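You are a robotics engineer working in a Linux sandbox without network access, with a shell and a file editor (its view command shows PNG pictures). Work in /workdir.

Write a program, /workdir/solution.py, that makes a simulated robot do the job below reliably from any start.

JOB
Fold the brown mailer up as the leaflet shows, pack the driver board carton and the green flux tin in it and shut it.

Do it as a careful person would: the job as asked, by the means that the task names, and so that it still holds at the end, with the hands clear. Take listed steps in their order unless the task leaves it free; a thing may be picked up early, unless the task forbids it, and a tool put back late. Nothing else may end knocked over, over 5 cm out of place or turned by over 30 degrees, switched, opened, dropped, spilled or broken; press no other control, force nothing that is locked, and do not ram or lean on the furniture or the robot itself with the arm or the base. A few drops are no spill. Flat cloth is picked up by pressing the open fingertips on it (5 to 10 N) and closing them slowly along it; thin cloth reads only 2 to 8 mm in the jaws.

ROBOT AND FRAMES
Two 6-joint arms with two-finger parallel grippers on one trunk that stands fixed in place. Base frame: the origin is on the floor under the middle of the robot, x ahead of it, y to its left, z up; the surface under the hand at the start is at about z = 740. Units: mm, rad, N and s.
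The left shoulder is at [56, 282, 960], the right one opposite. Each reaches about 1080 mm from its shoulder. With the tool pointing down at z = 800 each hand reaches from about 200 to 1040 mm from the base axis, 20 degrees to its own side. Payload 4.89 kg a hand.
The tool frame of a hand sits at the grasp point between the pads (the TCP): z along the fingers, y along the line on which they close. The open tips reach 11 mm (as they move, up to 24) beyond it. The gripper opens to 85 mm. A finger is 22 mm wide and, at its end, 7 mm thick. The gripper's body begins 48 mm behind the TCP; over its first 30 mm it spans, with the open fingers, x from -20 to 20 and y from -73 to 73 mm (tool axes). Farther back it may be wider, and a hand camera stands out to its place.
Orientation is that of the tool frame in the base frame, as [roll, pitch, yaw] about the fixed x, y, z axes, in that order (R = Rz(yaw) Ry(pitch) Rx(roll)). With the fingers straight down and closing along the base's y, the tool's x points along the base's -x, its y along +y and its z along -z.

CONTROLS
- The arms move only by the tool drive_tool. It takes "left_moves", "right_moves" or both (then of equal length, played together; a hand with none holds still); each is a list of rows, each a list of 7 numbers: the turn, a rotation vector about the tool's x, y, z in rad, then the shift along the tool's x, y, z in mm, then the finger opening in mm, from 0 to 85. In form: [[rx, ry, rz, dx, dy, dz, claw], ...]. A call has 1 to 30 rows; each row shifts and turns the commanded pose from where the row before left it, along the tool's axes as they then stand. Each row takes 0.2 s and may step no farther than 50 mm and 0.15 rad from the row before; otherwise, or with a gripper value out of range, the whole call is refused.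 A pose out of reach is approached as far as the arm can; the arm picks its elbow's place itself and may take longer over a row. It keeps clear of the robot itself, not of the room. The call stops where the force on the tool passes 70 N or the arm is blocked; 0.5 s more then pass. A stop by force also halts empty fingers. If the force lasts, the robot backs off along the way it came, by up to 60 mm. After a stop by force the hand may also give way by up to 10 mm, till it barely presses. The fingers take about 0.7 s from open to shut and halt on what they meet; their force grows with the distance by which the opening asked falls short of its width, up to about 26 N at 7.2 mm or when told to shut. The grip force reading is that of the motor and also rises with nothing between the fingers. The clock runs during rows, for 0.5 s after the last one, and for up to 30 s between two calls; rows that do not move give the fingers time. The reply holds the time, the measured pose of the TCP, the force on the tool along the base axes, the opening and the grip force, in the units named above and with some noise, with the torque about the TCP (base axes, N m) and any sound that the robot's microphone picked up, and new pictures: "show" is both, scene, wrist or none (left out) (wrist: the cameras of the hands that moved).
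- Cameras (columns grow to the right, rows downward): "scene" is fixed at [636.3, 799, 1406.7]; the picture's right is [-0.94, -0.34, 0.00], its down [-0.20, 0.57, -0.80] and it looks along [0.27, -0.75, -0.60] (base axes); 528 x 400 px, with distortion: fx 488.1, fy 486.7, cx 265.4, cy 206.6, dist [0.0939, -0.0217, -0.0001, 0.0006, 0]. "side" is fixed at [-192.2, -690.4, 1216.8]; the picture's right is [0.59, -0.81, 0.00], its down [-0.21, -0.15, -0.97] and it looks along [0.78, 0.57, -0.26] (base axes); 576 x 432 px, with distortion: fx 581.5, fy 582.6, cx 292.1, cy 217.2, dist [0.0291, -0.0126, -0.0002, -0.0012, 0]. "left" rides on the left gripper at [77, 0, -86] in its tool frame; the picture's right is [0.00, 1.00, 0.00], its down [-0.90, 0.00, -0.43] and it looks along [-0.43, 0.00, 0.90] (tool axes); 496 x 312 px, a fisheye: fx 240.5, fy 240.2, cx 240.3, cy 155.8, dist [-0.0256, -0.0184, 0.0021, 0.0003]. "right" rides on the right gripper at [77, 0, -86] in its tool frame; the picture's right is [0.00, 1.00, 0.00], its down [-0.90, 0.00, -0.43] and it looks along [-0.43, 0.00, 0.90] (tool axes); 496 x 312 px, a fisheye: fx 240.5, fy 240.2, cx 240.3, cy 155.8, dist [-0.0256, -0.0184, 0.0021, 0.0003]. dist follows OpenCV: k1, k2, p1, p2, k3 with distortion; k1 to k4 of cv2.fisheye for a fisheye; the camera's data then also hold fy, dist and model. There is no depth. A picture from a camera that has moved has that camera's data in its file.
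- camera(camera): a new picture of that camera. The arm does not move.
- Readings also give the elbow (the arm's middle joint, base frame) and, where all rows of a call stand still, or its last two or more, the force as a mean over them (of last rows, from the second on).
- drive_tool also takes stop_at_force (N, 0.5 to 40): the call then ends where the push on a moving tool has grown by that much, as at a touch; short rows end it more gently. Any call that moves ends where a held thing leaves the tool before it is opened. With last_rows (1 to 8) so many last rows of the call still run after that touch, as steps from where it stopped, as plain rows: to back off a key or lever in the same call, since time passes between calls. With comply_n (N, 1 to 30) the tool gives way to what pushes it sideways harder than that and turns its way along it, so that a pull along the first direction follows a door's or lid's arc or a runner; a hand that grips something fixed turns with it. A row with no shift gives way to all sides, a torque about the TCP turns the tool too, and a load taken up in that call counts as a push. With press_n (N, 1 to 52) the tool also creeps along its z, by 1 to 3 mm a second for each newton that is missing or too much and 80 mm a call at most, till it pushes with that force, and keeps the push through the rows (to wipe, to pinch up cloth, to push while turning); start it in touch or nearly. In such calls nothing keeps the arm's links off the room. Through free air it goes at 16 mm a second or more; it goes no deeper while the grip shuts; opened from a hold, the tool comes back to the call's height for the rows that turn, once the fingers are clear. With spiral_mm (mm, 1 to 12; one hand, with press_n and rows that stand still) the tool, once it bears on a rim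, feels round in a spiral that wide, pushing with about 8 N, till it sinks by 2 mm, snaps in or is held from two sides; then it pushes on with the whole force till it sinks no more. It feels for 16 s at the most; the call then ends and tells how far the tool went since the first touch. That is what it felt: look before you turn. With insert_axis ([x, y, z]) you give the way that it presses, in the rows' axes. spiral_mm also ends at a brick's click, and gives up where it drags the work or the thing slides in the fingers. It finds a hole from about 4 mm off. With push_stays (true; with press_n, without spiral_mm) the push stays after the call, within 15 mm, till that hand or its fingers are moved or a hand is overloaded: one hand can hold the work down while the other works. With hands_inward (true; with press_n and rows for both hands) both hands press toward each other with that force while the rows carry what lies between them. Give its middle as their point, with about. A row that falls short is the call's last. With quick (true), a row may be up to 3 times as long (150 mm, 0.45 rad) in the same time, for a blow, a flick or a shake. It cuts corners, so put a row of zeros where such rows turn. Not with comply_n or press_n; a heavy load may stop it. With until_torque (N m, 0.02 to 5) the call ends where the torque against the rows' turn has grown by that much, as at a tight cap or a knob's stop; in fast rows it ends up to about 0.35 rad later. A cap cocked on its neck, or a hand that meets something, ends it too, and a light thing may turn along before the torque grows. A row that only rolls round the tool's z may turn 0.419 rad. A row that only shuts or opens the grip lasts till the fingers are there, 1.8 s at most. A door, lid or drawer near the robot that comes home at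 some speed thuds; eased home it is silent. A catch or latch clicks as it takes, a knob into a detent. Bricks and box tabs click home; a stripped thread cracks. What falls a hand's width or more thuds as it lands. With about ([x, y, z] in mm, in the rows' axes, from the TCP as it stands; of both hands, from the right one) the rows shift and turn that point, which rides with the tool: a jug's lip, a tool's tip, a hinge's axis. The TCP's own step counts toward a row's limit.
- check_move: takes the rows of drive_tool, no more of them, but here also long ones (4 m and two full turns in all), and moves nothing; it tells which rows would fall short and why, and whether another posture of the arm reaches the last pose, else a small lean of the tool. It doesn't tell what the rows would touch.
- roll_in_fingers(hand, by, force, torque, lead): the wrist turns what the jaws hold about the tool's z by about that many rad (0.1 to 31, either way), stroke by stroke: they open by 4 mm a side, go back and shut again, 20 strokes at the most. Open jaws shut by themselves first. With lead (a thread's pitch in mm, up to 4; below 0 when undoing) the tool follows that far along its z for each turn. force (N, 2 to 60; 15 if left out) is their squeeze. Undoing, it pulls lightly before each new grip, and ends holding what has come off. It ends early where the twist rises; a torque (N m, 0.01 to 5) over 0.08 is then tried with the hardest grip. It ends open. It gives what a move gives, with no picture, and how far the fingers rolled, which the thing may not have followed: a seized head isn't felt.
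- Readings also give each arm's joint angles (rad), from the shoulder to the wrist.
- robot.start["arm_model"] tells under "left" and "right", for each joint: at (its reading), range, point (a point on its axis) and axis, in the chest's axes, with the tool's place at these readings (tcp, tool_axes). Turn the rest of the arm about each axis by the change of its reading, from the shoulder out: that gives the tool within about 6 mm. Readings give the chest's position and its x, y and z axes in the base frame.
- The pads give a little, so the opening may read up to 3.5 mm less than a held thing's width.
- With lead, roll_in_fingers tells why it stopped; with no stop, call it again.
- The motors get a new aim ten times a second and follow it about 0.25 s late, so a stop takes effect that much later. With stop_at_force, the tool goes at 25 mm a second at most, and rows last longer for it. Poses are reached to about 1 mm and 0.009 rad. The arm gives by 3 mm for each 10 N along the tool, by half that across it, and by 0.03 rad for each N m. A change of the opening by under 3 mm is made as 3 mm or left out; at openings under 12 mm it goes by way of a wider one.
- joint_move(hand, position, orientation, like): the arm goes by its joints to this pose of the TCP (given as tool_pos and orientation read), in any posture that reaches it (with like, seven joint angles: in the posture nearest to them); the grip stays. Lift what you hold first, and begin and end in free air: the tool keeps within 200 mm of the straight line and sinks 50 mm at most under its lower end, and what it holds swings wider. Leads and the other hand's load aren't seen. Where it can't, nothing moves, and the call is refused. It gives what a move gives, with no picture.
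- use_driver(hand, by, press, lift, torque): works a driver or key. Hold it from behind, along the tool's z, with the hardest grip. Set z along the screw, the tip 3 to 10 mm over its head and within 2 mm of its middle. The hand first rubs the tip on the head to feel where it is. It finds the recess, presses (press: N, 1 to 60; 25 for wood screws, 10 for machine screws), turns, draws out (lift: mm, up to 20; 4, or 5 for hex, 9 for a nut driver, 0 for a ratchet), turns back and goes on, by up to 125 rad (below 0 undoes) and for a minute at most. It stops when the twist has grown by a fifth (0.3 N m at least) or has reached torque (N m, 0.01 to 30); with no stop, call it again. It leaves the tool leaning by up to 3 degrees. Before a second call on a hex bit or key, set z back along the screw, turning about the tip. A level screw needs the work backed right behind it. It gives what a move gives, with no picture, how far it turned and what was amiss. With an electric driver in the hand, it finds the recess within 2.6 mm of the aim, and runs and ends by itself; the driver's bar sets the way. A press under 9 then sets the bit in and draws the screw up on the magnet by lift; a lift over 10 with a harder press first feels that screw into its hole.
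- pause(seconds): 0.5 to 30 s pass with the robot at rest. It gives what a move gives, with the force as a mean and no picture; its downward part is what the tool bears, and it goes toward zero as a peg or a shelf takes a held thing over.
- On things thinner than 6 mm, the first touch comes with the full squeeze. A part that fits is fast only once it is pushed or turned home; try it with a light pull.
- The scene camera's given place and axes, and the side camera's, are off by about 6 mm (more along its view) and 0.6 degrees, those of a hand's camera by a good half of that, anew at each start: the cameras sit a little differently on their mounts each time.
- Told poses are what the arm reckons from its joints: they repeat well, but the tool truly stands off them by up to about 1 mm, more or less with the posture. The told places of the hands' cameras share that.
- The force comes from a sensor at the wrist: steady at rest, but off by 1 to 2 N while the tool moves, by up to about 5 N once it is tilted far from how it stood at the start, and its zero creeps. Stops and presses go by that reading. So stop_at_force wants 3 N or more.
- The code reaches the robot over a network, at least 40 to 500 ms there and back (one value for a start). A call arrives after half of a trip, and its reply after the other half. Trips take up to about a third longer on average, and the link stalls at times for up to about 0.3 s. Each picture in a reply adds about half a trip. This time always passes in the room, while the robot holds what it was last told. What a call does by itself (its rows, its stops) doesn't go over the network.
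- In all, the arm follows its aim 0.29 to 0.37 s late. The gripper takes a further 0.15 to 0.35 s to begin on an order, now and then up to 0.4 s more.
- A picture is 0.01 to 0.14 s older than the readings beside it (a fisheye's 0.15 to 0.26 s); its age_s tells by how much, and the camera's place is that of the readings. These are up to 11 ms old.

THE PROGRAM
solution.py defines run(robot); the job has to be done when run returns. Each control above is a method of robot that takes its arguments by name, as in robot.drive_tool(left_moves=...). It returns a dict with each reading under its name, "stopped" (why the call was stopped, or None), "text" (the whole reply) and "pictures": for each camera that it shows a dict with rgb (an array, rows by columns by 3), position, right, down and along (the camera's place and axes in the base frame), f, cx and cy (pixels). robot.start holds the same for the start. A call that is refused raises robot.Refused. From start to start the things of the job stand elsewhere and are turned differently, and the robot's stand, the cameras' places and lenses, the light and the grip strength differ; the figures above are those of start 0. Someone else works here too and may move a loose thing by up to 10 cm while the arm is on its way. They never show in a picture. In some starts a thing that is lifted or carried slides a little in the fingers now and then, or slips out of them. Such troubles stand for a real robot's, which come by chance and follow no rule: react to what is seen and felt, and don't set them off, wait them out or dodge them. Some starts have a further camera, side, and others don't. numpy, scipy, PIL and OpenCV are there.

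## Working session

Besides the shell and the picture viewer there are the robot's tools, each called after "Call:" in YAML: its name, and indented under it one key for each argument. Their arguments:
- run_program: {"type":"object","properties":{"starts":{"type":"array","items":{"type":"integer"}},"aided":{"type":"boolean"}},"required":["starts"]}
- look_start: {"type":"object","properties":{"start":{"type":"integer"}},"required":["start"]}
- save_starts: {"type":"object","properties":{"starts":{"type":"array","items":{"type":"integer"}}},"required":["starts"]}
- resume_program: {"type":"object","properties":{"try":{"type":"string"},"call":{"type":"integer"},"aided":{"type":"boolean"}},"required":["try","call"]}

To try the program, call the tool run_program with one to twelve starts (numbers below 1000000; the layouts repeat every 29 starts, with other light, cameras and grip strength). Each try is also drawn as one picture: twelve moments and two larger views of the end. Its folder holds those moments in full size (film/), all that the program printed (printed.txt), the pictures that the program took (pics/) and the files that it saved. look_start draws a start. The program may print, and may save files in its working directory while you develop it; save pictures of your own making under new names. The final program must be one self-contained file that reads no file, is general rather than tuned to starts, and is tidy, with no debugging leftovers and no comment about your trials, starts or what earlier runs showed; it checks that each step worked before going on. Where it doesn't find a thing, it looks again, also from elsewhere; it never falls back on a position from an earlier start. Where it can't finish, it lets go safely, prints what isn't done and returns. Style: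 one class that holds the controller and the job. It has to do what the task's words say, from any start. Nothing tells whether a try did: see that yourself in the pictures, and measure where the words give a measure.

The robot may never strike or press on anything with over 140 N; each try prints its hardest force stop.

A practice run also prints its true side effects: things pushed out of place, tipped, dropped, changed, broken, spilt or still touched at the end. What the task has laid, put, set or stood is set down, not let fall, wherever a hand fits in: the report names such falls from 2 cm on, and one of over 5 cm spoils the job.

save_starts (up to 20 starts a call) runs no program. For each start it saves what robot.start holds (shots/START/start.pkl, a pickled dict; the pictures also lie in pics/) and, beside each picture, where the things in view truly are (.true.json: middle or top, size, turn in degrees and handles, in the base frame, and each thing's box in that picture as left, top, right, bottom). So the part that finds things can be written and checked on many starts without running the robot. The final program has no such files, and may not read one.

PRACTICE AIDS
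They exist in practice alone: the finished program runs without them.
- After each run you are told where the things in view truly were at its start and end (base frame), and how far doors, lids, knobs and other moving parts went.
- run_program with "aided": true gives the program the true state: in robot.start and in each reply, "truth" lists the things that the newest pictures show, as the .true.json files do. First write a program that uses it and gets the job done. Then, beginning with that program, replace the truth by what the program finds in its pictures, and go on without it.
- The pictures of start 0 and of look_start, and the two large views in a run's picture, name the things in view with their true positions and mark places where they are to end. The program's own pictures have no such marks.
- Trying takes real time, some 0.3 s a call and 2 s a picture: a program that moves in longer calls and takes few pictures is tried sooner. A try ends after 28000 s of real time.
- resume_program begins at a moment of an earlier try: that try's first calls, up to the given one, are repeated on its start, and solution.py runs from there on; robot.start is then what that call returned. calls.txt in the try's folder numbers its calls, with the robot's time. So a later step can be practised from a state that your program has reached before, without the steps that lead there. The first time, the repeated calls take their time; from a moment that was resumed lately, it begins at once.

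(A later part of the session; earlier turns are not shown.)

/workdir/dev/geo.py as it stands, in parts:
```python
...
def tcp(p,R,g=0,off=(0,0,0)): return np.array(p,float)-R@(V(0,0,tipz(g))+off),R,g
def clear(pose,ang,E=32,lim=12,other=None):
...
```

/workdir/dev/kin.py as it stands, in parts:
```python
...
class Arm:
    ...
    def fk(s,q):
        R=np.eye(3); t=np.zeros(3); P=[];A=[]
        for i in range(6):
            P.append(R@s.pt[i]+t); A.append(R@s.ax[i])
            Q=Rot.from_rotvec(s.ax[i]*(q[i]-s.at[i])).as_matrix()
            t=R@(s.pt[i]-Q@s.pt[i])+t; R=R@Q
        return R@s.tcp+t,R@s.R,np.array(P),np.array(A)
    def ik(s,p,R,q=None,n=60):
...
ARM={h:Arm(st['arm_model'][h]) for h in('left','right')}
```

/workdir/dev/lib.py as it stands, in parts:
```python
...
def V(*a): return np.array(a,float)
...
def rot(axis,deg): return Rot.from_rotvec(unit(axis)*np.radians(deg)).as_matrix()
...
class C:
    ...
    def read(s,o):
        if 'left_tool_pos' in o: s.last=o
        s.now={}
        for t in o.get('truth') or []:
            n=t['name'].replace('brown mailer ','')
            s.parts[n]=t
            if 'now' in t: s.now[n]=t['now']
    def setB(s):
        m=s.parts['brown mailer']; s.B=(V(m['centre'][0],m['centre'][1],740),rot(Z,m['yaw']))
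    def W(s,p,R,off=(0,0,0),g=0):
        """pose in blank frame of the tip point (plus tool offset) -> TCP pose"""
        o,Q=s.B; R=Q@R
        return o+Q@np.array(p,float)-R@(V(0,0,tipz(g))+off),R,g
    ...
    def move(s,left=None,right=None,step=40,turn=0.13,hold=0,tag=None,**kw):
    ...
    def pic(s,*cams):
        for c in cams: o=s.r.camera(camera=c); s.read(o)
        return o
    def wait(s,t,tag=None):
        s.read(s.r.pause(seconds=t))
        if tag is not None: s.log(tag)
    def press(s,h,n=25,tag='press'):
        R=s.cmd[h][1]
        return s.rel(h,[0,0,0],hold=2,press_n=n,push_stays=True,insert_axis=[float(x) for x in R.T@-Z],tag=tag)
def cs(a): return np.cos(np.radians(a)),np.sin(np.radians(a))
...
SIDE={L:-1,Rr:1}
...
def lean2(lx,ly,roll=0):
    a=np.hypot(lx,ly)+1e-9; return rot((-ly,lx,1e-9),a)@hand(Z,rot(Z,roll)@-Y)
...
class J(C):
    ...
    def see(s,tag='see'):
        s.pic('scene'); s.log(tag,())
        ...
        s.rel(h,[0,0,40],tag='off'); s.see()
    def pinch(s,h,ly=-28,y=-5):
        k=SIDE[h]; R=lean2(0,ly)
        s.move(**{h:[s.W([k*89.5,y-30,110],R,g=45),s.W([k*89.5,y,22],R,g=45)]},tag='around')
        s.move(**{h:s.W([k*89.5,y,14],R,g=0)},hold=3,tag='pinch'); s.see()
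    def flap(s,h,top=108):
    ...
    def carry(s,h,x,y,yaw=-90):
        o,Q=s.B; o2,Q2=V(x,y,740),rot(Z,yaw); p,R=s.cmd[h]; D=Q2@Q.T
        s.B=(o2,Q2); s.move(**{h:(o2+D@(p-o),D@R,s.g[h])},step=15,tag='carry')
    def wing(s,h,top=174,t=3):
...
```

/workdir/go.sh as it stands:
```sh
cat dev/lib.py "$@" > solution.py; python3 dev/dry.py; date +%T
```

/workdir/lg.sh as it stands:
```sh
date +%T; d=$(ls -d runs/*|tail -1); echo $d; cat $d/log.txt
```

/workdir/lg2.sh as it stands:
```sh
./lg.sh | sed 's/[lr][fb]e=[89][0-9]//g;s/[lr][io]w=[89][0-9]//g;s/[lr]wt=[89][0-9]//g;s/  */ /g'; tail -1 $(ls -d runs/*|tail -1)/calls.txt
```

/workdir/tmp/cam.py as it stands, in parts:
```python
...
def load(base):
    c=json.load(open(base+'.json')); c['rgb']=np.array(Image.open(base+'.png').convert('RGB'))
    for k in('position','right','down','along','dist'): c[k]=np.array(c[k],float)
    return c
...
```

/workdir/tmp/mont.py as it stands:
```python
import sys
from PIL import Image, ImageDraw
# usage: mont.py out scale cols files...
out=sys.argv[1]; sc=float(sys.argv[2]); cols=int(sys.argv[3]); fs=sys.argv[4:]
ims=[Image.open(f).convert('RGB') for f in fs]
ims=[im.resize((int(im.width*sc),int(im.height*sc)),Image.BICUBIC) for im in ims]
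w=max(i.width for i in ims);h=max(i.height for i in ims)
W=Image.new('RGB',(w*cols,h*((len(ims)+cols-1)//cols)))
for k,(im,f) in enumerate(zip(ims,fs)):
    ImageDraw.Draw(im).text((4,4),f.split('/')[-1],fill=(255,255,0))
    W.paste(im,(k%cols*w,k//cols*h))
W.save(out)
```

```bash
cd /workdir; cat > tmp/t3.py <<'E'
import sys; sys.path.insert(0,'dev')
from geo import *
import pickle
m=pickle.load(open('shots/0/start.pkl','rb'))['arm_model']['left']
print(np.array(m['point']).round(0)); print(np.array(m['axis']).round(2)); print(m['tcp'],m['range'])
k=-1;R0=lean2(k*40,0,-k*90); G=V(0,57.5,59.5); q=None; Qb=rot(Z,-90)
for a in(0,30,60,80,95,108):
    b=rot(X,-np.interp(a,[50,105],[0,9])); Q=b@rot(X,a); p,R,_=tcp(G+b@V(0,0,109.5)+Q@V(k*48,0,24),Q@R0)
    q,e=ARM[L].ik(V(735,186,740)+Qb@p,Qb@R,q,200); t,_,P,A=ARM[L].fk(q); print(a,round(e,1),q,P[2:].round(0).tolist())
E
python3 tmp/t3.py; ls runs/026_start3/film; python3 tmp/mont.py tmp/m.png 1.0 3 $(ls runs/026_start3/pics/*scene.png | tail -6)
```

```text
[[ 60. 420.   0.]
 [ 56. 282.   0.]
 [ 56. 282.   0.]
 [120. 411. 421.]
 [496. 400. 308.]
 [492. 274. 308.]
 [592. 271. 208.]]
[[ 0.    0.   -1.  ]
 [ 0.03  1.    0.  ]
 [ 0.    0.    0.  ]
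 [ 0.03  1.    0.  ]
 [-0.03 -1.    0.  ]
 [ 1.   -0.03 -0.  ]
 [ 0.    0.    1.  ]]
[591.8, 270.6, 65.5] [[-2.96706, 2.96706], [-1.65806, 1.95477], [0.0, 0.0], [0.03491, 2.86234], [-1.15192, 4.76475], [-2.96706, 2.96706], [-3.05433, 3.05433]]
0 0.0 [-0.16  0.65  1.3   1.82  0.88  1.36] [[316.0, 455.0, 1298.0], [674.0, 514.0, 1150.0], [695.0, 389.0, 1151.0], [792.0, 341.0, 1060.0]]
30 0.0 [-0.19  0.53  1.76  2.65  0.79  1.33] [[271.0, 454.0, 1327.0], [562.0, 512.0, 1071.0], [587.0, 387.0, 1071.0], [717.0, 341.0, 1040.0]]
60 0.0 [-0.22  0.68  1.94  3.51  0.69  1.39] [[322.0, 472.0, 1291.0], [512.0, 515.0, 951.0], [540.0, 391.0, 951.0], [667.0, 341.0, 988.0]]
80 0.0 [-0.23  0.87  1.89  3.99  0.65  1.47] [[377.0, 487.0, 1236.0], [521.0, 521.0, 873.0], [550.0, 398.0, 873.0], [656.0, 341.0, 947.0]]
95 0.0 [-0.23  1.01  1.78  4.31  0.64  1.55] [[412.0, 496.0, 1185.0], [544.0, 527.0, 818.0], [574.0, 404.0, 818.0], [655.0, 341.0, 914.0]]
108 0.0 [-0.23  1.14  1.64  4.54  0.65  1.63] [[437.0, 501.0, 1139.0], [575.0, 533.0, 774.0], [604.0, 410.0, 774.0], [660.0, 341.0, 884.0]]
00_253s.png
01_253s.png
02_253s.png
03_253s.png
04_269s.png
05_269s.png
06_274s.png
07_282s.png
08_286s.png
09_286s.png
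10_289s.png
11_289s.png
```

View /workdir/tmp/m.png

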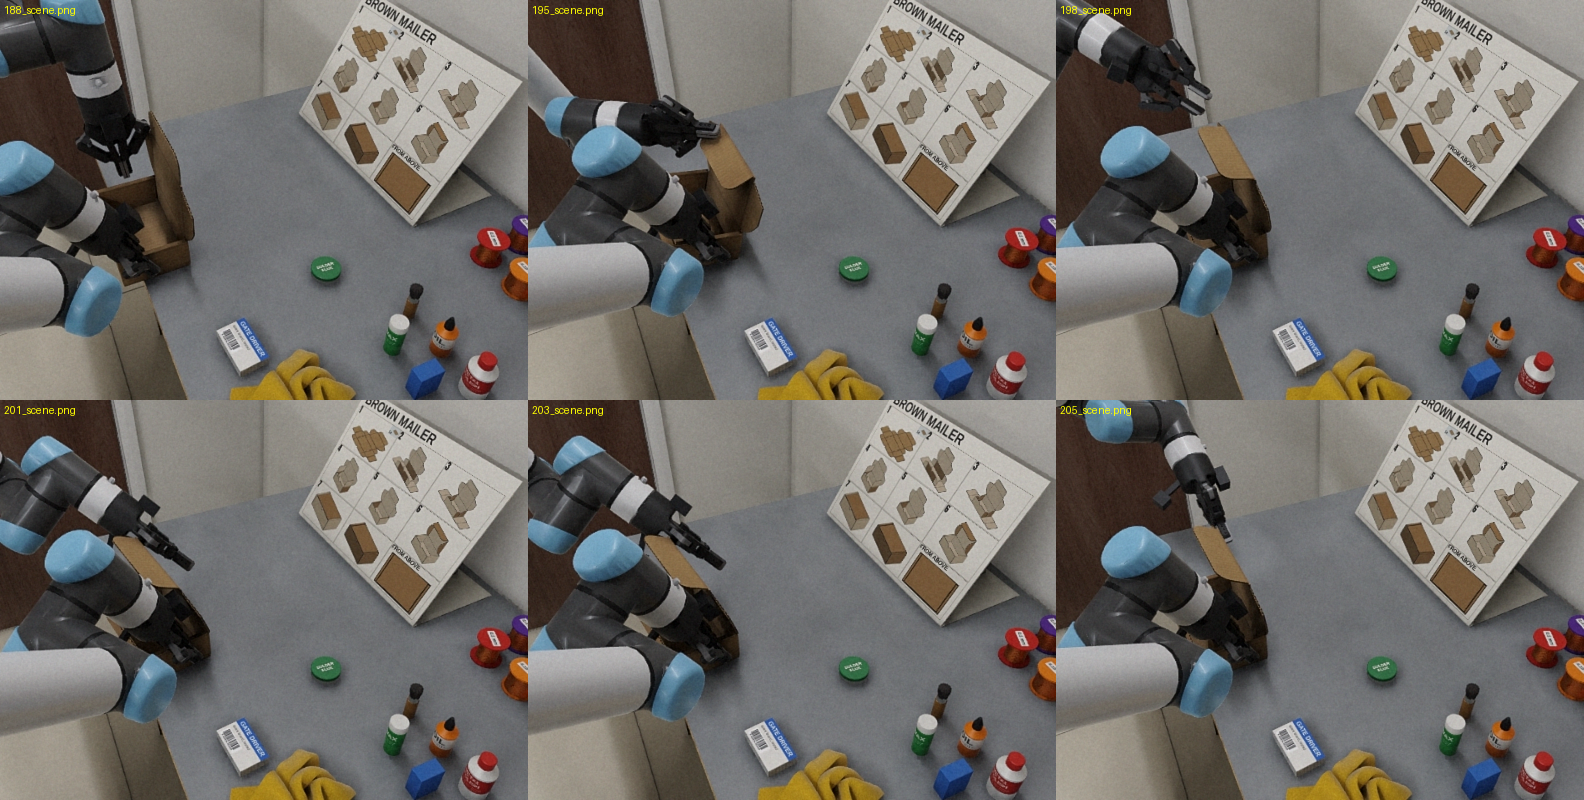

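```bash
cd /workdir; cat >> dev/lib.py <<'E'
    def letgo(s,h):
        p,R=s.cmd[h]
        s.move(**{h:(p,R,36)},hold=3)
        s.move(**{h:(p-R[:,2]*95,R,36)},tag='free')
E
cat > dev/e4.py <<'E'
def run(robot):
    s=J(robot); s.pic('scene'); s.setB()
    s.letgo(Rr); s.see(); s.setB()
    s.pinch(Rr); s.setB()
    s.carry(Rr,735,186); s.see(); s.setB()
    s.wing(L)
    s.letgo(Rr); s.move(right=s.W([170,-80,150],lean2(35,-15)),left=s.W([-120,-70,150],lean2(-20,-25)))
    s.see(); s.setB(); s.pinch(L,-40,-18); s.setB()
    s.wing(Rr)
E
./go.sh dev/e4.py; cat > tmp/t2.py <<'E'
import sys; sys.path.insert(0,'dev')
from geo import *
BOX=dict(fw=90,bw=90,**{c+n:90 for c in 'lr' for n in('fe','be','ow','wt','iw')})
for ly,y in((-28,-5),(-40,-18),(-30,-25)):
  for g,z in((45,22),(10,14)): print(ly,y,g,clear(tcp([-89.5,y,z],lean2(0,ly),g),dict(BOX,tf=55,llW=92),E=90,lim=18))
E
python3 tmp/t2.py
```

```text
dry ok 18 calls 44 s
12:41:33
-28 -5 45 link-/fw:8 body/llW:10 body/lwt:11 body/low:13 body/liw:13 pad-/base:14 body/lfe:15 pad+/TABLE:17 pad+/low:17 pad-/liw:18
-28 -5 10 pad+/low:-0 pad-/liw:0 link+/low:2 link-/liw:2 pad+/lfe:3 pad+/lbe:3 link+/lwt:4 link-/fw:4 link+/lfe:5 pad-/base:6 pad+/lwt:6 pad+/TABLE:9 body/llW:12 link+/lbe:16
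-40 -18 45 link-/fw:-1 pad-/fw:4 pad-/base:12 body/lwt:14 body/low:14 pad+/TABLE:15 link-/liw:15 body/lfe:16 pad+/low:17 pad-/liw:18
-40 -18 10 link-/fw:-1 pad+/low:-0 pad-/liw:0 link+/low:2 link-/liw:2 pad+/lfe:3 link+/lwt:4 pad-/base:4 pad-/fw:4 link+/lfe:5 pad+/TABLE:7 pad+/lwt:9 pad+/lbe:13
-30 -25 45 link-/fw:-1 pad-/fw:2 pad-/base:13 link+/low:16 pad+/TABLE:16 link-/liw:17 link+/lwt:17 pad+/low:17 pad-/liw:18
-30 -25 10 link-/fw:-1 pad+/low:-0 pad-/liw:0 pad-/fw:2 link+/low:2 link-/liw:2 pad+/lfe:3 link+/lwt:4 link+/lfe:5 pad-/base:5 pad+/lwt:6 pad+/TABLE:8
```

```bash
cd /workdir; sed -i 's/for ly,y in.*/for ly,y in((-25,-10),(-28,-8)):/; s/((45,22),(10,14))/((45,29),(10,24))/' tmp/t2.py; python3 tmp/t2.py; sed -i 's/def pinch(s,h,ly=-28,y=-5)/def pinch(s,h,ly=-26,y=-9)/; s/s.W(\[k\*89.5,y,22\],R,g=45)/s.W([k*89.5,y,29],R,g=45)/; s/s.W(\[k\*89.5,y,14\],R,g=0)/s.W([k*89.5,y,24],R,g=0)/; s/s.W(\[k\*89.5,y-30,110\],R,g=45)/s.W([k*89.5,y-38,110],R,g=45)/' dev/lib.py; sed -i 's/s.pinch(L,-40,-18)/s.pinch(L)/' dev/e4.py; ./go.sh dev/e4.py
```

```text
-25 -10 45 link-/fw:9 body/llW:10 pad+/low:17 pad-/liw:18
-25 -10 10 pad+/low:-0 pad-/liw:0 pad+/lwt:1 link+/low:2 link-/liw:2 pad+/lfe:3 link+/lwt:3 pad+/lbe:5 link+/lfe:5 link-/fw:7 body/llW:11 pad-/base:16
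-28 -8 45 link-/fw:8 body/llW:13 pad+/low:17 link+/low:18 pad-/liw:18 link-/liw:18
-28 -8 10 pad+/low:-0 pad-/liw:0 pad+/lwt:1 link+/low:2 link-/liw:2 pad+/lfe:3 pad+/lbe:3 link+/lwt:3 link+/lfe:5 link-/fw:6 body/llW:15 pad-/base:16
dry ok 18 calls 44 s
12:41:52
```

Call:
resume_program:
  try: "026_start3"
  call: 158
  aided: true

```text
start 3: the program ran to its end; ended at 339 s after 30 calls; force stops 0; side effects: mailer left side is still touched; mailer left inner is still touched; picture: runs/027_start3/film.png
truly, at the start (base frame, mm): brown mailer middle [785.0, 204.0, 741.0], turned -89.0 degrees; driver board carton middle [734.0, -98.0, 748.0], turned -85.0 degrees; brown mailer inside top [789.0, 204.0, 743.0], turned -89.0 degrees; green flux tin middle [921.0, -22.0, 748.0], turned -5.0 degrees; duster middle [749.0, -226.0, 757.0], its own corners [[815.0, -136.0, 741.0], [849.0, -231.0, 746.0], [680.0, -238.0, 749.0], [695.0, -149.0, 741.0]], 25% lying open; brown mailer left front ear middle [699.0, 318.0, 741.0], turned to -0.0 degrees (shut 90.0, open 0.0); brown mailer front wall middle [699.0, 204.0, 741.0], turned to 0.0 degrees (shut 90.0, open 0.0); brown mailer left outer wall middle [783.0, 327.0, 741.0], turned to -0.0 degrees (shut 90.0, open 0.0); brown mailer left wall top middle [783.0, 359.0, 741.0], turned to 0.0 degrees (shut 90.0, open 0.0); brown mailer left inner wall middle [783.0, 391.0, 741.0], turned to 0.0 degrees (shut 90.0, open 0.0); brown mailer right inner wall middle [787.0, 18.0, 741.0], turned to 0.0 degrees (shut 90.0, open 0.0); brown mailer right front ear middle [702.0, 89.0, 741.0], turned to -0.0 degrees (shut 90.0, open 0.0); brown mailer right wall top middle [786.0, 50.0, 741.0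], turned to 0.0 degrees (shut 90.0, open 0.0); green wax stick middle [940.0, -190.0, 775.0], turned -90.0 degrees; brown mailer left back ear middle [868.0, 320.0, 741.0], turned to 0.0 degrees (shut 90.0, open 0.0); blue polishing block middle [940.0, -260.0, 766.0], turned -90.0 degrees
truly, at the end (base frame, mm): brown mailer middle [737.0, 185.0, 742.0], turned -90.0 degrees; driver board carton middle [734.0, -98.0, 748.0], turned -85.0 degrees; brown mailer inside top [741.0, 185.0, 743.0], turned -90.0 degrees; green flux tin middle [921.0, -22.0, 748.0], turned -5.0 degrees; brown mailer left front ear middle [705.0, 275.0, 769.0], turned to 89.5 degrees (shut 90.0, open 0.0); brown mailer left wall top middle [736.0, 275.0, 799.0], turned to 92.4 degrees (shut 90.0, open 0.0); brown mailer left outer wall middle [736.0, 279.0, 771.0], turned to 89.6 degrees (shut 90.0, open 0.0); brown mailer left inner wall middle [736.0, 272.0, 771.0], turned to 88.1 degrees (shut 90.0, open 0.0); brown mailer left back ear middle [768.0, 276.0, 770.0], turned to 89.5 degrees (shut 90.0, open 0.0); brown mailer right lid wing middle [773.0, 107.0, 855.0], turned to 98.8 degrees (shut 90.0, open 0.0); brown mailer left lid wing middle [772.0, 264.0, 855.0], turned to 98.8 degrees (shut 90.0, open 0.0); brown mailer right wall top middle [738.0, 95.0, 800.0], turned to 85.9 degrees (shut 90.0, open 0.0); brown mailer front wall middle [680.0, 185.0, 770.0], turned to 89.6 degrees (shut 90.0, open 0.0); brown mailer right back ear middle [770.0, 95.0, 770.0], turned to 89.5 degrees (shut 90.0, open 0.0); brown mailer right outer wall middle [738.0, 92.0, 771.0], turned to 89.5 degrees (shut 90.0, open 0.0); brown mailer right inner wall middle [738.0, 99.0, 772.0], turned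 to 93.4 degrees (shut 90.0, open 0.0)
truly, parts that move: brown mailer left front ear turns from 90 (shut) to 0 (open) degrees: -0 at the start, -0 to 89.5 on the way, 89.5 at the end; brown mailer front wall turns from 90 (shut) to 0 (open) degrees: 0 at the start, 0 to 89.6 on the way, 89.6 at the end; brown mailer left outer wall turns from 90 (shut) to 0 (open) degrees: -0 at the start, -0 to 90.3 on the way, 89.6 at the end; brown mailer left wall top turns from 90 (shut) to 0 (open) degrees: 0 at the start, 0 to 92.7 on the way, 92.4 at the end; brown mailer left inner wall turns from 90 (shut) to 0 (open) degrees: 0 at the start, 0 to 88.1 on the way, 88.1 at the end; brown mailer right inner wall turns from 90 (shut) to 0 (open) degrees: 0 at the start, 0 to 93.4 on the way, 93.4 at the end; brown mailer right front ear turns from 90 (shut) to 0 (open) degrees: -0 at the start, -0 to 90 on the way, 89.5 at the end; brown mailer right wall top turns from 90 (shut) to 0 (open) degrees: 0 at the start, 0 to 92.6 on the way, 85.9 at the end
```

```bash
cd /workdir; ./lg2.sh | grep -v 'hardest press\|stops so far'
```

```text
12:47:45
runs/027_start3
[free] 293s LF(2 3 1) R(88.9 -11.8 99.2)g36F(-0.0 -1.7 -1.2) |box(0 0 1)0 llW=2 l=5 tf=54
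[see] 293s LF(2 3 1) RF(-0 -2 -1) |box(0 0 1)0 llW=2 l=5 tf=54
[around] 295s LF(1 3 1) R(89.1 -8.6 29.1)g45F(-0.7 -2.6 -0.5) |box(0 0 1)0 bw=91 fw=89 llW=2 
[pinch] 297s LF(1 4 1) R(89.0 -9.4 24.1)g10F(-0.4 -1.8 0.4) |box(-1 0 2)0 bw=91 fw=89 llW=2 
[see] 297s LF(1 4 1) RF(-0 -2 0) |box(-1 0 2)0 bw=91 fw=89 llW=2 
[carry] 299s LF(1 3 1) R(91.0 -9.7 24.2)g10F(-0.1 -1.6 -0.3) |box(1 -0 1)0 bw=91 fw=89 llW=2 
[see] 299s LF(1 3 1) RF(-0 -2 -0) |box(0 0 1)0 bw=91 fw=89 llW=2 
[pre] 301s L(-113.2 80.6 87.1)g0F(2.9 3.4 0.5) RF(-0 -2 0) |box(1 -0 2)0 bw=91 fw=90 llW=2 
[174] 306s L(-51.5 44.3 87.6)g0F(-3.2 0.1 2.0) RF(1 0 -1) |box(1 3 3)-1 t1 bw=89 fw=90 llW=163 l=1 
[see] 306s LF(-3 0 2) RF(1 0 -1) |box(1 3 3)-1 t1 fw=90 llW=163 l=1 
[held] 310s L(-50.6 51.9 86.8)g0F(-1.5 -0.7 0.9) RF(-0 1 0) |box(1 3 3)-2 t1 bw=88 llW=172 l=-1 
[see] 310s LF(-2 -1 1) RF(-0 1 0) |box(1 3 3)-2 t1 bw=88 llW=172 l=-1 
[wing] 313s LF(2 3 0) RF(-0 -2 0) |box(0 1 2)0 fw=90 llW=99 
[free] 317s LF(2 3 1) R(91.1 -51.2 110.4)g36F(-0.8 -2.0 -0.7) |box(0 1 1)0 fw=90 llW=99 
[see] 320s LF(-1 1 1) RF(-2 -0 -1) |box(0 1 1)0 fw=90 llW=99 tf=55
[around] 323s L(-89.4 -9.0 29.3)g45F(-1.4 -0.1 1.1) RF(-3 0 -2) |box(0 0 1)0 bw=89 fw=90 llW=99 l=2 tf=55
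[pinch] 325s L(-89.7 -8.6 24.2)g10F(-1.9 -0.2 1.0) RF(-2 0 -1) |box(1 -0 2)0 bw=89 fw=90 llW=99 l=2 tf=55
[see] 325s LF(-2 -0 1) RF(-2 0 -1) |box(1 -0 2)0 bw=89 fw=90 llW=99 l=2 tf=55
[pre] 328s LF(-2 0 1) R(114.1 81.1 87.2)g0F(-2.9 0.8 -1.6) |box(0 1 2)0 bw=89 fw=90 llW=99 
[174] 332s LF(-3 2 1) R(51.6 43.4 87.9)g0F(0.2 -3.3 -1.3) |box(-1 3 3)1 t1 llW=99 l=1 rlW=161 
[see] 332s LF(-3 2 1) RF(0 -3 -1) |box(-1 3 3)1 t1 bw=89 fw=90 llW=99 l=1 rlW=161 
[held] 336s LF(-2 2 2) R(50.5 51.8 87.0)g0F(-1.0 -4.3 -0.7) |box(-1 3 2)2 bw=88 fw=90 llW=99 rlW=172 
[see] 336s LF(-2 2 2) RF(-1 -4 -1) |box(-1 3 2)2 bw=88 fw=90 llW=99 rlW=172 
[wing] 339s LF(-2 0 1) RF(-4 1 -2) |box(0 1 2)0 bw=89 fw=90 llW=99 rlW=99 
188 339.4 s camera
```

```bash
cd /workdir; cat >> dev/lib.py <<'E'
    def ledge(s,h,n=25):
        k=SIDE[h]; R=lean2(k*25,0,k*90)
        s.move(**{h:[s.W([k*125,-20,120],R),s.W([k*99,0,75],R),s.W([k*99,0,62],R)]},tag='ledge'); s.press(h,n)
    def shut(s,h,th=110,r=32):
        k=SIDE[h]; R=lean2(0,0,k*90); y0=57
        def vee(a,t,r=r,slack=0):
            c,sn=cs(a); fc,fs=cs(a-t); y=y0-109.5*c-r*fc+1.5*fs+(7.5 if fs>0 else 0)*min(1,fs*5); z=59.5+109.5*sn+r*fs+1.5*fc
            yb=y0+1.5/sn-(z-59.5)*c/sn+slack; g=min(85,yb-y); return s.W([0,y+g/2,z],R,g=g)
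        p,_,g=vee(90,45,34,12)
        s.move(**{h:[s.W([k*90,-40,235],lean2(k*15,0,k*60),g=g),(p+Z*30,s.B[1]@R,g),vee(90,45,34,12)]},tag='pre')
        s.move(**{h:[vee(90,t,34,np.interp(t,[45,90,th],[12,8,2])) for t in np.linspace(52,th,9)]},tag='flap'); s.see()
        for A in([86,82,78,74,70],[66,62,58,54,50],[47,44,41,38,36,34],[32,30,28,26,24]):
            s.move(**{h:[vee(a,th) for a in A]},step=5,tag=A[-1]); s.see()
        g=s.g[h]
        s.move(**{h:[s.W([0,-40,70],R,g=g)]},step=5,tag='fwd'); s.see()
        s.move(**{h:[s.W([0,-55,59],R,g=g)]},step=4,hold=10,tag='down'); s.see()
        s.move(**{h:[s.W([0,-55,100],R,g=g)]},step=8,tag='up'); s.see()
E
cat > dev/e4.py <<'E'
def run(robot):
    s=J(robot); s.pic('scene'); s.setB()
    s.move(right=s.W([170,-40,200],lean2(35,-10,30)))
    s.letgo(L); s.ledge(L); s.see()
    s.shut(Rr)
    s.wait(5); s.see(); s.pic('right')
E
./go.sh dev/e4.py
```

```text
call 6 right BAD (9, 180, array([ 0.58,  1.38,  0.03,  1.08,  1.57, -0.99]), array([738., 185., 988.])) ['shut:232', 'run:244']
call 7 right BAD (0, 117, array([ 0.58,  1.37,  0.03,  1.19,  1.57, -0.99]), array([736., 185., 955.])) ['shut:233', 'run:244']
call 8 right sing 0.22 ['shut:235', 'run:244']
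dry ok 14 calls 38 s
12:48:28
```

Call:
resume_program:
  try: "027_start3"
  call: 188
  aided: true

```text
start 3: the program crashed; ended at 354 s after 8 calls; force stops 0; side effects: mailer left side is still touched; mailer left roll is still touched; picture: runs/028_start3/film.png
truly, at the start (base frame, mm): brown mailer middle [785.0, 204.0, 741.0], turned -89.0 degrees; driver board carton middle [734.0, -98.0, 748.0], turned -85.0 degrees; brown mailer inside top [789.0, 204.0, 743.0], turned -89.0 degrees; green flux tin middle [921.0, -22.0, 748.0], turned -5.0 degrees; duster middle [749.0, -226.0, 757.0], its own corners [[815.0, -136.0, 741.0], [849.0, -231.0, 746.0], [680.0, -238.0, 749.0], [695.0, -149.0, 741.0]], 25% lying open; brown mailer left front ear middle [699.0, 318.0, 741.0], turned to -0.0 degrees (shut 90.0, open 0.0); brown mailer front wall middle [699.0, 204.0, 741.0], turned to 0.0 degrees (shut 90.0, open 0.0); brown mailer left outer wall middle [783.0, 327.0, 741.0], turned to -0.0 degrees (shut 90.0, open 0.0); brown mailer left wall top middle [783.0, 359.0, 741.0], turned to 0.0 degrees (shut 90.0, open 0.0); brown mailer left inner wall middle [783.0, 391.0, 741.0], turned to 0.0 degrees (shut 90.0, open 0.0); brown mailer right inner wall middle [787.0, 18.0, 741.0], turned to 0.0 degrees (shut 90.0, open 0.0); brown mailer right front ear middle [702.0, 89.0, 741.0], turned to -0.0 degrees (shut 90.0, open 0.0); brown mailer right wall top middle [786.0, 50.0, 741.0], turned to 0.0 degrees (shut 90.0, open 0.0); green wax stick middle [940.0, -190.0, 775.0], turned -90.0 degrees; brown mailer left back ear middle [868.0, 320.0, 741.0], turned to 0.0 degrees (shut 90.0, open 0.0); blue polishing block middle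 [940.0, -260.0, 766.0], turned -90.0 degrees
truly, at the end (base frame, mm): brown mailer middle [737.0, 185.0, 742.0], turned -90.0 degrees; driver board carton middle [734.0, -98.0, 748.0], turned -85.0 degrees; brown mailer inside top [741.0, 185.0, 743.0], turned -90.0 degrees; green flux tin middle [921.0, -22.0, 748.0], turned -5.0 degrees; brown mailer left wall top middle [737.0, 276.0, 799.0], turned to 91.2 degrees (shut 90.0, open 0.0); brown mailer left outer wall middle [737.0, 279.0, 771.0], turned to 89.5 degrees (shut 90.0, open 0.0); brown mailer left inner wall middle [737.0, 272.0, 771.0], turned to 88.1 degrees (shut 90.0, open 0.0); brown mailer left lid wing middle [771.0, 264.0, 855.0], turned to 98.8 degrees (shut 90.0, open 0.0); brown mailer left back ear middle [769.0, 276.0, 769.0], turned to 89.5 degrees (shut 90.0, open 0.0); brown mailer tuck flap middle [770.0, 186.0, 923.0], turned to 54.6 degrees (shut 90.0, open 0.0); brown mailer lid middle [793.0, 186.0, 855.0], turned to 2.5 degrees (shut 90.0, open 0.0); brown mailer back wall middle [794.0, 186.0, 771.0], turned to 89.3 degrees (shut 90.0, open 0.0); brown mailer front wall middle [681.0, 185.0, 770.0], turned to 89.6 degrees (shut 90.0, open 0.0); brown mailer right lid wing middle [772.0, 107.0, 855.0], turned to 98.7 degrees (shut 90.0, open 0.0); brown mailer right wall top middle [738.0, 95.0, 800.0], turned to 85.9 degrees (shut 90.0, open 0.0); brown mailer right inner wall middle [738.0, 99.0, 772.0], turned to 93.4 degrees (shut 90.0, open 0.0)
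truly, parts that move: brown mailer left front ear turns from 90 (shut) to 0 (open) degrees: -0 at the start, -0 to -0 on the way, -0 at the end; brown mailer front wall turns from 90 (shut) to 0 (open) degrees: 0 at the start, 0 to 89.6 on the way, 89.6 at the end; brown mailer left outer wall turns from 90 (shut) to 0 (open) degrees: -0 at the start, -0 to 90.3 on the way, 89.5 at the end; brown mailer left wall top turns from 90 (shut) to 0 (open) degrees: 0 at the start, 0 to 92.5 on the way, 91.2 at the end; brown mailer left inner wall turns from 90 (shut) to 0 (open) degrees: 0 at the start, 0 to 88.1 on the way, 88.1 at the end; brown mailer right inner wall turns from 90 (shut) to 0 (open) degrees: 0 at the start, 0 to 93.4 on the way, 93.4 at the end; brown mailer right front ear turns from 90 (shut) to 0 (open) degrees: -0 at the start, -0 to 89.8 on the way, 89.5 at the end; brown mailer right wall top turns from 90 (shut) to 0 (open) degrees: 0 at the start, 0 to 87.2 on the way, 85.9 at the end
Traceback (most recent call last):
  File "solution.py", line 244, in run
    s.shut(Rr)
    ~~~~~~^^^^
  File "solution.py", line 232, in shut
    s.move(**{h:[s.W([k*90,-40,235],lean2(k*15,0,k*60),g=g),(p+Z*30,s.B[1]@R,g),vee(90,45,34,12)]},tag='pre')
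    ~~~~~~^^^^^^^^^^^^^^^^^^^^^^^^^^^^^^^^^^^^^^^^^^^^^^^^^^^^^^^^^^^^^^^^^^^^^^^^^^^^^^^^^^^^^^^^^^^^^^^^^^^
  File "solution.py", line 81, in move
    s.log('FAR '+str(tag)); raise Far
                            ^^^^^^^^^
<run_path>.Far
```

```bash
cd /workdir; ./lg2.sh | grep -v 'hardest press\|stops so far'
```

```text
12:52:59
runs/028_start3
[free] 345s L(-90.4 -52.2 110.6)g36F(-1.2 0.0 0.7) RF(-3 -0 -0) |box(0 0 1)0 bw=89 fw=90 llW=99 l=2 rlW=99 tf=55
[ledge] 349s L(-97.9 -0.1 61.7)g0F(1.4 1.4 -0.3) RF(-3 -0 -0) |box(0 0 1)0 bw=89 fw=90 llW=99 l=2 rlW=99 tf=55
[press] 351s L(-98.2 0.1 57.6)g0F(1.6 -4.9 24.3) RF(-3 -0 -0) |box(0 0 2)0 bw=89 fw=90 llW=99 l=2 rlW=99 tf=55
[see] 351s LF(2 -5 24) RF(-3 -0 -0) |box(0 0 2)0 bw=89 fw=90 llW=99 l=2 rlW=99 tf=55
[FAR pre] 354s L(-98.2 0.4 57.6)g0F(0.7 -3.6 24.3) R(36.5 16.0 228.7)g29e(39 -40 34)F(-1.4 -0.2 0.0) |box(0 0 2)0 bw=89 fw=90 llW=99 l=2 rlW=99 tf=55
196 354.0 s drive_tool
```

```bash
cd /workdir; cat > dev/e4.py <<'E'
def run(robot):
    s=J(robot); s.pic('scene'); s.setB()
    s.move(right=s.W([170,-20,120],lean2(35,-10,30)))
    s.ledge(Rr); s.letgo(L); s.see()
    s.move(left=s.W([-130,-70,190],lean2(-10,-15,-30),g=36))
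    s.shut(L)
    s.wait(5); s.see(); s.pic('left')
E
./go.sh dev/e4.py; python3 dev/dry.py 737 185
```

```text
dry ok 15 calls 39 s
12:53:12
dry ok 15 calls 39 s
```

Call:
resume_program:
  try: "027_start3"
  call: 188
  aided: true

```text
start 3: the program ran to its end; ended at 388 s after 28 calls; force stops 0; side effects: mailer lid is still touched; mailer right side is still touched; mailer right roll is still touched; picture: runs/029_start3/film.png
truly, at the start (base frame, mm): brown mailer middle [785.0, 204.0, 741.0], turned -89.0 degrees; driver board carton middle [734.0, -98.0, 748.0], turned -85.0 degrees; brown mailer inside top [789.0, 204.0, 743.0], turned -89.0 degrees; green flux tin middle [921.0, -22.0, 748.0], turned -5.0 degrees; duster middle [749.0, -226.0, 757.0], its own corners [[815.0, -136.0, 741.0], [849.0, -231.0, 746.0], [680.0, -238.0, 749.0], [695.0, -149.0, 741.0]], 25% lying open; brown mailer left front ear middle [699.0, 318.0, 741.0], turned to -0.0 degrees (shut 90.0, open 0.0); brown mailer front wall middle [699.0, 204.0, 741.0], turned to 0.0 degrees (shut 90.0, open 0.0); brown mailer left outer wall middle [783.0, 327.0, 741.0], turned to -0.0 degrees (shut 90.0, open 0.0); brown mailer left wall top middle [783.0, 359.0, 741.0], turned to 0.0 degrees (shut 90.0, open 0.0); brown mailer left inner wall middle [783.0, 391.0, 741.0], turned to 0.0 degrees (shut 90.0, open 0.0); brown mailer right inner wall middle [787.0, 18.0, 741.0], turned to 0.0 degrees (shut 90.0, open 0.0); brown mailer right front ear middle [702.0, 89.0, 741.0], turned to -0.0 degrees (shut 90.0, open 0.0); brown mailer right wall top middle [786.0, 50.0, 741.0], turned to 0.0 degrees (shut 90.0, open 0.0); green wax stick middle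 [940.0, -190.0, 775.0], turned -90.0 degrees; brown mailer left back ear middle [868.0, 320.0, 741.0], turned to 0.0 degrees (shut 90.0, open 0.0); blue polishing block middle [940.0, -260.0, 766.0], turned -90.0 degrees
truly, at the end (base frame, mm): brown mailer middle [737.0, 186.0, 741.0], turned -89.0 degrees; driver board carton middle [734.0, -98.0, 748.0], turned -85.0 degrees; green flux tin middle [921.0, -22.0, 748.0], turned -5.0 degrees; brown mailer tuck flap middle [673.0, 185.0, 842.0], turned to 54.5 degrees (shut 90.0, open 0.0); brown mailer right wall top middle [738.0, 97.0, 800.0], turned to 85.9 degrees (shut 90.0, open 0.0); brown mailer right lid wing middle [734.0, 107.0, 808.0], turned to 98.6 degrees (shut 90.0, open 0.0); brown mailer right outer wall middle [738.0, 93.0, 771.0], turned to 90.4 degrees (shut 90.0, open 0.0); brown mailer right inner wall middle [738.0, 100.0, 771.0], turned to 93.3 degrees (shut 90.0, open 0.0); brown mailer right back ear middle [769.0, 97.0, 769.0], turned to 90.0 degrees (shut 90.0, open 0.0); brown mailer lid middle [744.0, 186.0, 826.0], turned to 59.7 degrees (shut 90.0, open 0.0); brown mailer front wall middle [680.0, 185.0, 770.0], turned to 90.5 degrees (shut 90.0, open 0.0); brown mailer left lid wing middle [732.0, 265.0, 808.0], turned to 98.7 degrees (shut 90.0, open 0.0); brown mailer left wall top middle [735.0, 276.0, 799.0], turned to 91.1 degrees (shut 90.0, open 0.0); brown mailer left inner wall middle [735.0, 272.0, 771.0], turned to 88.2 degrees (shut 90.0, open 0.0); brown mailer back wall middle [793.0, 187.0, 771.0], turned to 91.3 degrees (shut 90.0, open 0.0); brown mailer left outer wall middle [735.0, 280.0, 771.0], turned to 89.5 degrees (shut 90.0, open 0.0)
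truly, parts that move: brown mailer left front ear turns from 90 (shut) to 0 (open) degrees: -0 at the start, -0 to 89.5 on the way, 89.5 at the end; brown mailer front wall turns from 90 (shut) to 0 (open) degrees: 0 at the start, 0 to 90.5 on the way, 90.5 at the end; brown mailer left outer wall turns from 90 (shut) to 0 (open) degrees: -0 at the start, -0 to 89.6 on the way, 89.5 at the end; brown mailer left wall top turns from 90 (shut) to 0 (open) degrees: 0 at the start, 0 to 92.4 on the way, 91.1 at the end; brown mailer left inner wall turns from 90 (shut) to 0 (open) degrees: 0 at the start, 0 to 88.2 on the way, 88.2 at the end; brown mailer right inner wall turns from 90 (shut) to 0 (open) degrees: 0 at the start, 0 to 93.4 on the way, 93.3 at the end; brown mailer right front ear turns from 90 (shut) to 0 (open) degrees: -0 at the start, -0 to -0 on the way, -0 at the end; brown mailer right wall top turns from 90 (shut) to 0 (open) degrees: 0 at the start, 0 to 85.9 on the way, 85.9 at the end
```

```bash
cd /workdir; ./lg2.sh | grep -v 'hardest press\|stops so far'
```

```text
12:56:28
runs/029_start3
[ledge] 345s LF(-2 -0 1) R(98.3 -0.0 61.7)g0F(-1.8 0.0 -0.4) |box(0 0 2)0 fw=90 llW=99 rlW=99 
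[press] 346s LF(-1 2 1) R(97.5 0.3 56.7)g0F(-0.7 -4.0 20.9) |box(0 0 2)0 fw=90 llW=99 rlW=99 
[free] 351s L(-91.0 -52.4 109.6)g36F(-1.4 0.1 0.5) RF(-0 -4 24) |box(0 0 1)0 bw=89 llW=99 l=2 rlW=99 
[see] 351s LF(-1 0 0) RF(-0 -4 24) |box(0 0 1)0 bw=89 fw=90 llW=99 l=2 rlW=99 
[pre] 356s L(0.5 55.7 194.0)g28F(0.9 0.3 -0.5) RF(-1 -4 24) |box(-1 0 1)0 bw=89 fw=90 llW=99 l=2 rlW=99 tf=55
[flap] 359s L(-0.2 42.0 159.8)g36F(0.4 -0.2 3.1) RF(-1 -3 24) |box(-1 0 1)0 bw=90 fw=90 llW=99 l=7 rlW=99 tf=107
[see] 359s LF(0 -0 3) RF(-1 -3 24) |box(-1 0 1)0 bw=90 fw=90 llW=99 l=7 rlW=99 tf=107
[70] 362s L(-0.3 11.5 144.6)g34F(2.1 0.9 3.6) RF(-0 -2 23) |box(-1 0 1)1 bw=91 fw=90 llW=99 l=17 rlW=99 tf=108
[see] 362s LF(2 1 4) RF(-0 -2 23) |box(-1 0 1)1 bw=91 fw=90 llW=99 l=17 rlW=99 tf=108
[50] 366s L(-0.7 -10.0 118.2)g42F(1.3 0.8 4.4) RF(-0 -2 25) |box(-1 0 1)1 bw=91 fw=90 llW=99 l=36 rlW=99 tf=108
[see] 366s LF(1 1 4) RF(-0 -2 25) |box(-1 0 1)1 bw=91 fw=90 llW=99 l=36 rlW=99 tf=108
[34] 369s L(-0.5 -13.8 93.5)g60e(-0 0 3)F(-0.3 -0.5 5.4) RF(0 -2 25) |box(-1 0 1)1 bw=91 fw=90 llW=99 l=48 rlW=99 tf=109
[see] 369s LF(-0 -0 5) RF(0 -2 25) |box(-1 0 1)1 bw=91 fw=90 llW=99 l=48 rlW=99 tf=109
[24] 372s L(-0.5 -6.1 75.3)g81e(-0 1 2)F(0.7 1.3 6.1) RF(1 -2 25) |box(-1 0 1)1 bw=91 fw=90 llW=99 l=55 rlW=99 tf=113
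[see] 372s LF(1 1 6) RF(1 -2 25) |box(-1 0 1)1 bw=91 fw=90 llW=99 l=55 rlW=99 tf=112
stopped in row 6 (left hand): the held thing left the tool; the commanded pose is now the measured one
[fwd] 374s L(-0.5 -33.3 71.6)g79F(0.1 2.6 1.5) RF(1 -2 25) STOP row 6 (left hand): the held thing left the tool; the commanded pose i |box(-1 0 1)1 bw=91 fw=90 llW=99 l=75 rlW=99 tf=70
[see] 374s LF(0 3 2) RF(1 -2 25) STOP row 6 (left hand): the held thing left the tool; the commanded pose i |box(-1 0 1)1 bw=91 fw=90 llW=99 l=75 rlW=99 tf=70
[down] 379s L(0.4 -52.5 63.8)g81e(0 2 4)F(0.4 6.0 8.1) RF(1 -2 25) |box(-1 0 1)1 fw=90 llW=99 l=85 rlW=99 tf=54
[see] 379s LF(0 6 8) RF(1 -2 25) |box(-1 0 1)1 fw=90 llW=99 l=85 rlW=99 tf=54
[up] 381s L(0.2 -55.4 99.6)g78F(0.6 0.8 -0.6) RF(1 -1 24) |box(-1 0 1)1 bw=91 fw=90 llW=99 l=60 rlW=99 tf=54
[see] 381s LF(1 1 -1) RF(1 -1 24) |box(-1 0 1)1 bw=91 fw=90 llW=99 l=60 rlW=99 tf=54
[see] 387s LF(1 1 -0) RF(1 -1 25) |box(-1 0 1)1 bw=91 fw=90 llW=99 l=60 rlW=99 tf=54
216 387.8 s camera
```

```bash
cd /workdir; python3 - <<'E'
s=open('dev/lib.py').read()
i=s.index("    def shut(")
s=s[:i]+'''    def shut(s,h,th=112,r=35):
        k=SIDE[h]; y0=57
        def pose(A,B):
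            d=B-A; R=lean2(0,-np.degrees(np.arctan2(d[2],d[1])),k*90); g=np.linalg.norm(d); return s.W((A+B)/2,R,g=g)
        def vee(a,t,slack=0):
            c,sn=cs(a); fc,fs=cs(a-t); A=V(0,y0-109.5*c-r*fc+1.5*fs+np.clip(fs*37,0,7.5),59.5+109.5*sn+r*fs+1.5*fc)
            u=V(0,*cs(np.interp(a,[22,60,90],[26,8,0]))); n=V(0,sn,c)
            return pose(A,A+u*((1.5+slack-(A-V(0,y0,59.5))@n)/(u@n)))
        p,R,g=vee(90,45,12)
        s.move(**{h:[s.W([k*90,-40,235],lean2(k*15,0,k*60),g=g),(p+Z*30,R,g),(p,R,g)]},tag='pre')
        s.move(**{h:[vee(90,t,np.interp(t,[45,90,th],[12,8,1])) for t in np.linspace(52,th,9)]},tag='flap'); s.see()
        for A in(np.linspace(86,50,10),[47,44,41,38,35,32],[30,28,26],[24,22,20]):
            s.move(**{h:[vee(a,th) for a in A]},step=5,tag=A[-1]); s.see()
        s.move(**{h:pose(V(0,-56,72),V(0,-15,84))},step=4,tag='fwd'); s.see()
        s.move(**{h:pose(V(0,-68,66),V(0,-19,74))},step=4,tag='fwd'); s.see()
        s.move(**{h:pose(V(0,-74,48),V(0,-25,56))},step=4,hold=10,tag='down'); s.see()
        s.move(**{h:pose(V(0,-74,68),V(0,-25,76))},step=4,tag='up'); s.see()
        s.move(**{h:pose(V(0,-90,108),V(0,-41,116))},step=10,tag='up'); s.see()
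'''
open('dev/lib.py','w').write(s)
E
./go.sh dev/e4.py; python3 dev/dry.py 737 185; sed -n '192,200p' runs/029_start3/calls.txt
```

```text
dry ok 17 calls 41 s
12:57:07
dry ok 17 calls 41 s
192 346.3 s drive_tool
193 349.2 s drive_tool
194 350.7 s drive_tool
195 350.8 s camera
196 352.8 s drive_tool
197 355.8 s drive_tool
198 358.6 s drive_tool
199 358.8 s camera
200 361.7 s drive_tool
```

Call:
resume_program:
  try: "027_start3"
  call: 188
  aided: true

```text
start 3: the program ran to its end; ended at 391 s after 32 calls; force stops 0; side effects: mailer right side is still touched; mailer right roll is still touched; picture: runs/030_start3/film.png
truly, at the start (base frame, mm): brown mailer middle [785.0, 204.0, 741.0], turned -89.0 degrees; driver board carton middle [734.0, -98.0, 748.0], turned -85.0 degrees; brown mailer inside top [789.0, 204.0, 743.0], turned -89.0 degrees; green flux tin middle [921.0, -22.0, 748.0], turned -5.0 degrees; duster middle [749.0, -226.0, 757.0], its own corners [[815.0, -136.0, 741.0], [849.0, -231.0, 746.0], [680.0, -238.0, 749.0], [695.0, -149.0, 741.0]], 25% lying open; brown mailer left front ear middle [699.0, 318.0, 741.0], turned to -0.0 degrees (shut 90.0, open 0.0); brown mailer front wall middle [699.0, 204.0, 741.0], turned to 0.0 degrees (shut 90.0, open 0.0); brown mailer left outer wall middle [783.0, 327.0, 741.0], turned to -0.0 degrees (shut 90.0, open 0.0); brown mailer left wall top middle [783.0, 359.0, 741.0], turned to 0.0 degrees (shut 90.0, open 0.0); brown mailer left inner wall middle [783.0, 391.0, 741.0], turned to 0.0 degrees (shut 90.0, open 0.0); brown mailer right inner wall middle [787.0, 18.0, 741.0], turned to 0.0 degrees (shut 90.0, open 0.0); brown mailer right front ear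 middle [702.0, 89.0, 741.0], turned to -0.0 degrees (shut 90.0, open 0.0); brown mailer right wall top middle [786.0, 50.0, 741.0], turned to 0.0 degrees (shut 90.0, open 0.0); green wax stick middle [940.0, -190.0, 775.0], turned -90.0 degrees; brown mailer left back ear middle [868.0, 320.0, 741.0], turned to 0.0 degrees (shut 90.0, open 0.0); blue polishing block middle [940.0, -260.0, 766.0], turned -90.0 degrees
truly, at the end (base frame, mm): brown mailer middle [737.0, 186.0, 741.0], turned -89.0 degrees; driver board carton middle [734.0, -98.0, 748.0], turned -85.0 degrees; green flux tin middle [921.0, -22.0, 748.0], turned -5.0 degrees; brown mailer right wall top middle [738.0, 97.0, 800.0], turned to 85.9 degrees (shut 90.0, open 0.0); brown mailer right outer wall middle [738.0, 93.0, 771.0], turned to 90.4 degrees (shut 90.0, open 0.0); brown mailer right lid wing middle [738.0, 107.0, 776.0], turned to 98.6 degrees (shut 90.0, open 0.0); brown mailer right inner wall middle [738.0, 100.0, 771.0], turned to 93.3 degrees (shut 90.0, open 0.0); brown mailer right back ear middle [769.0, 97.0, 769.0], turned to 90.0 degrees (shut 90.0, open 0.0); brown mailer lid middle [738.0, 186.0, 797.0], turned to 91.0 degrees (shut 90.0, open 0.0); brown mailer front wall middle [680.0, 186.0, 770.0], turned to 89.1 degrees (shut 90.0, open 0.0); brown mailer tuck flap middle [683.0, 186.0, 770.0], turned to 88.6 degrees (shut 90.0, open 0.0); brown mailer back wall middle [793.0, 187.0, 771.0], turned to 91.3 degrees (shut 90.0, open 0.0); brown mailer left wall top middle [736.0, 276.0, 799.0], turned to 91.1 degrees (shut 90.0, open 0.0); brown mailer left lid wing middle [737.0, 265.0, 776.0], turned to 98.8 degrees (shut 90.0, open 0.0); brown mailer left inner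 wall middle [736.0, 273.0, 771.0], turned to 88.2 degrees (shut 90.0, open 0.0); brown mailer left outer wall middle [736.0, 280.0, 771.0], turned to 89.5 degrees (shut 90.0, open 0.0)
truly, parts that move: brown mailer left front ear turns from 90 (shut) to 0 (open) degrees: -0 at the start, -0 to 89.5 on the way, 89.5 at the end; brown mailer front wall turns from 90 (shut) to 0 (open) degrees: 0 at the start, 0 to 89.6 on the way, 89.1 at the end; brown mailer left outer wall turns from 90 (shut) to 0 (open) degrees: -0 at the start, -0 to 89.6 on the way, 89.5 at the end; brown mailer left wall top turns from 90 (shut) to 0 (open) degrees: 0 at the start, 0 to 92.4 on the way, 91.1 at the end; brown mailer left inner wall turns from 90 (shut) to 0 (open) degrees: 0 at the start, 0 to 88.2 on the way, 88.2 at the end; brown mailer right inner wall turns from 90 (shut) to 0 (open) degrees: 0 at the start, 0 to 93.4 on the way, 93.3 at the end; brown mailer right front ear turns from 90 (shut) to 0 (open) degrees: -0 at the start, -0 to -0 on the way, -0 at the end; brown mailer right wall top turns from 90 (shut) to 0 (open) degrees: 0 at the start, 0 to 85.9 on the way, 85.9 at the end
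```

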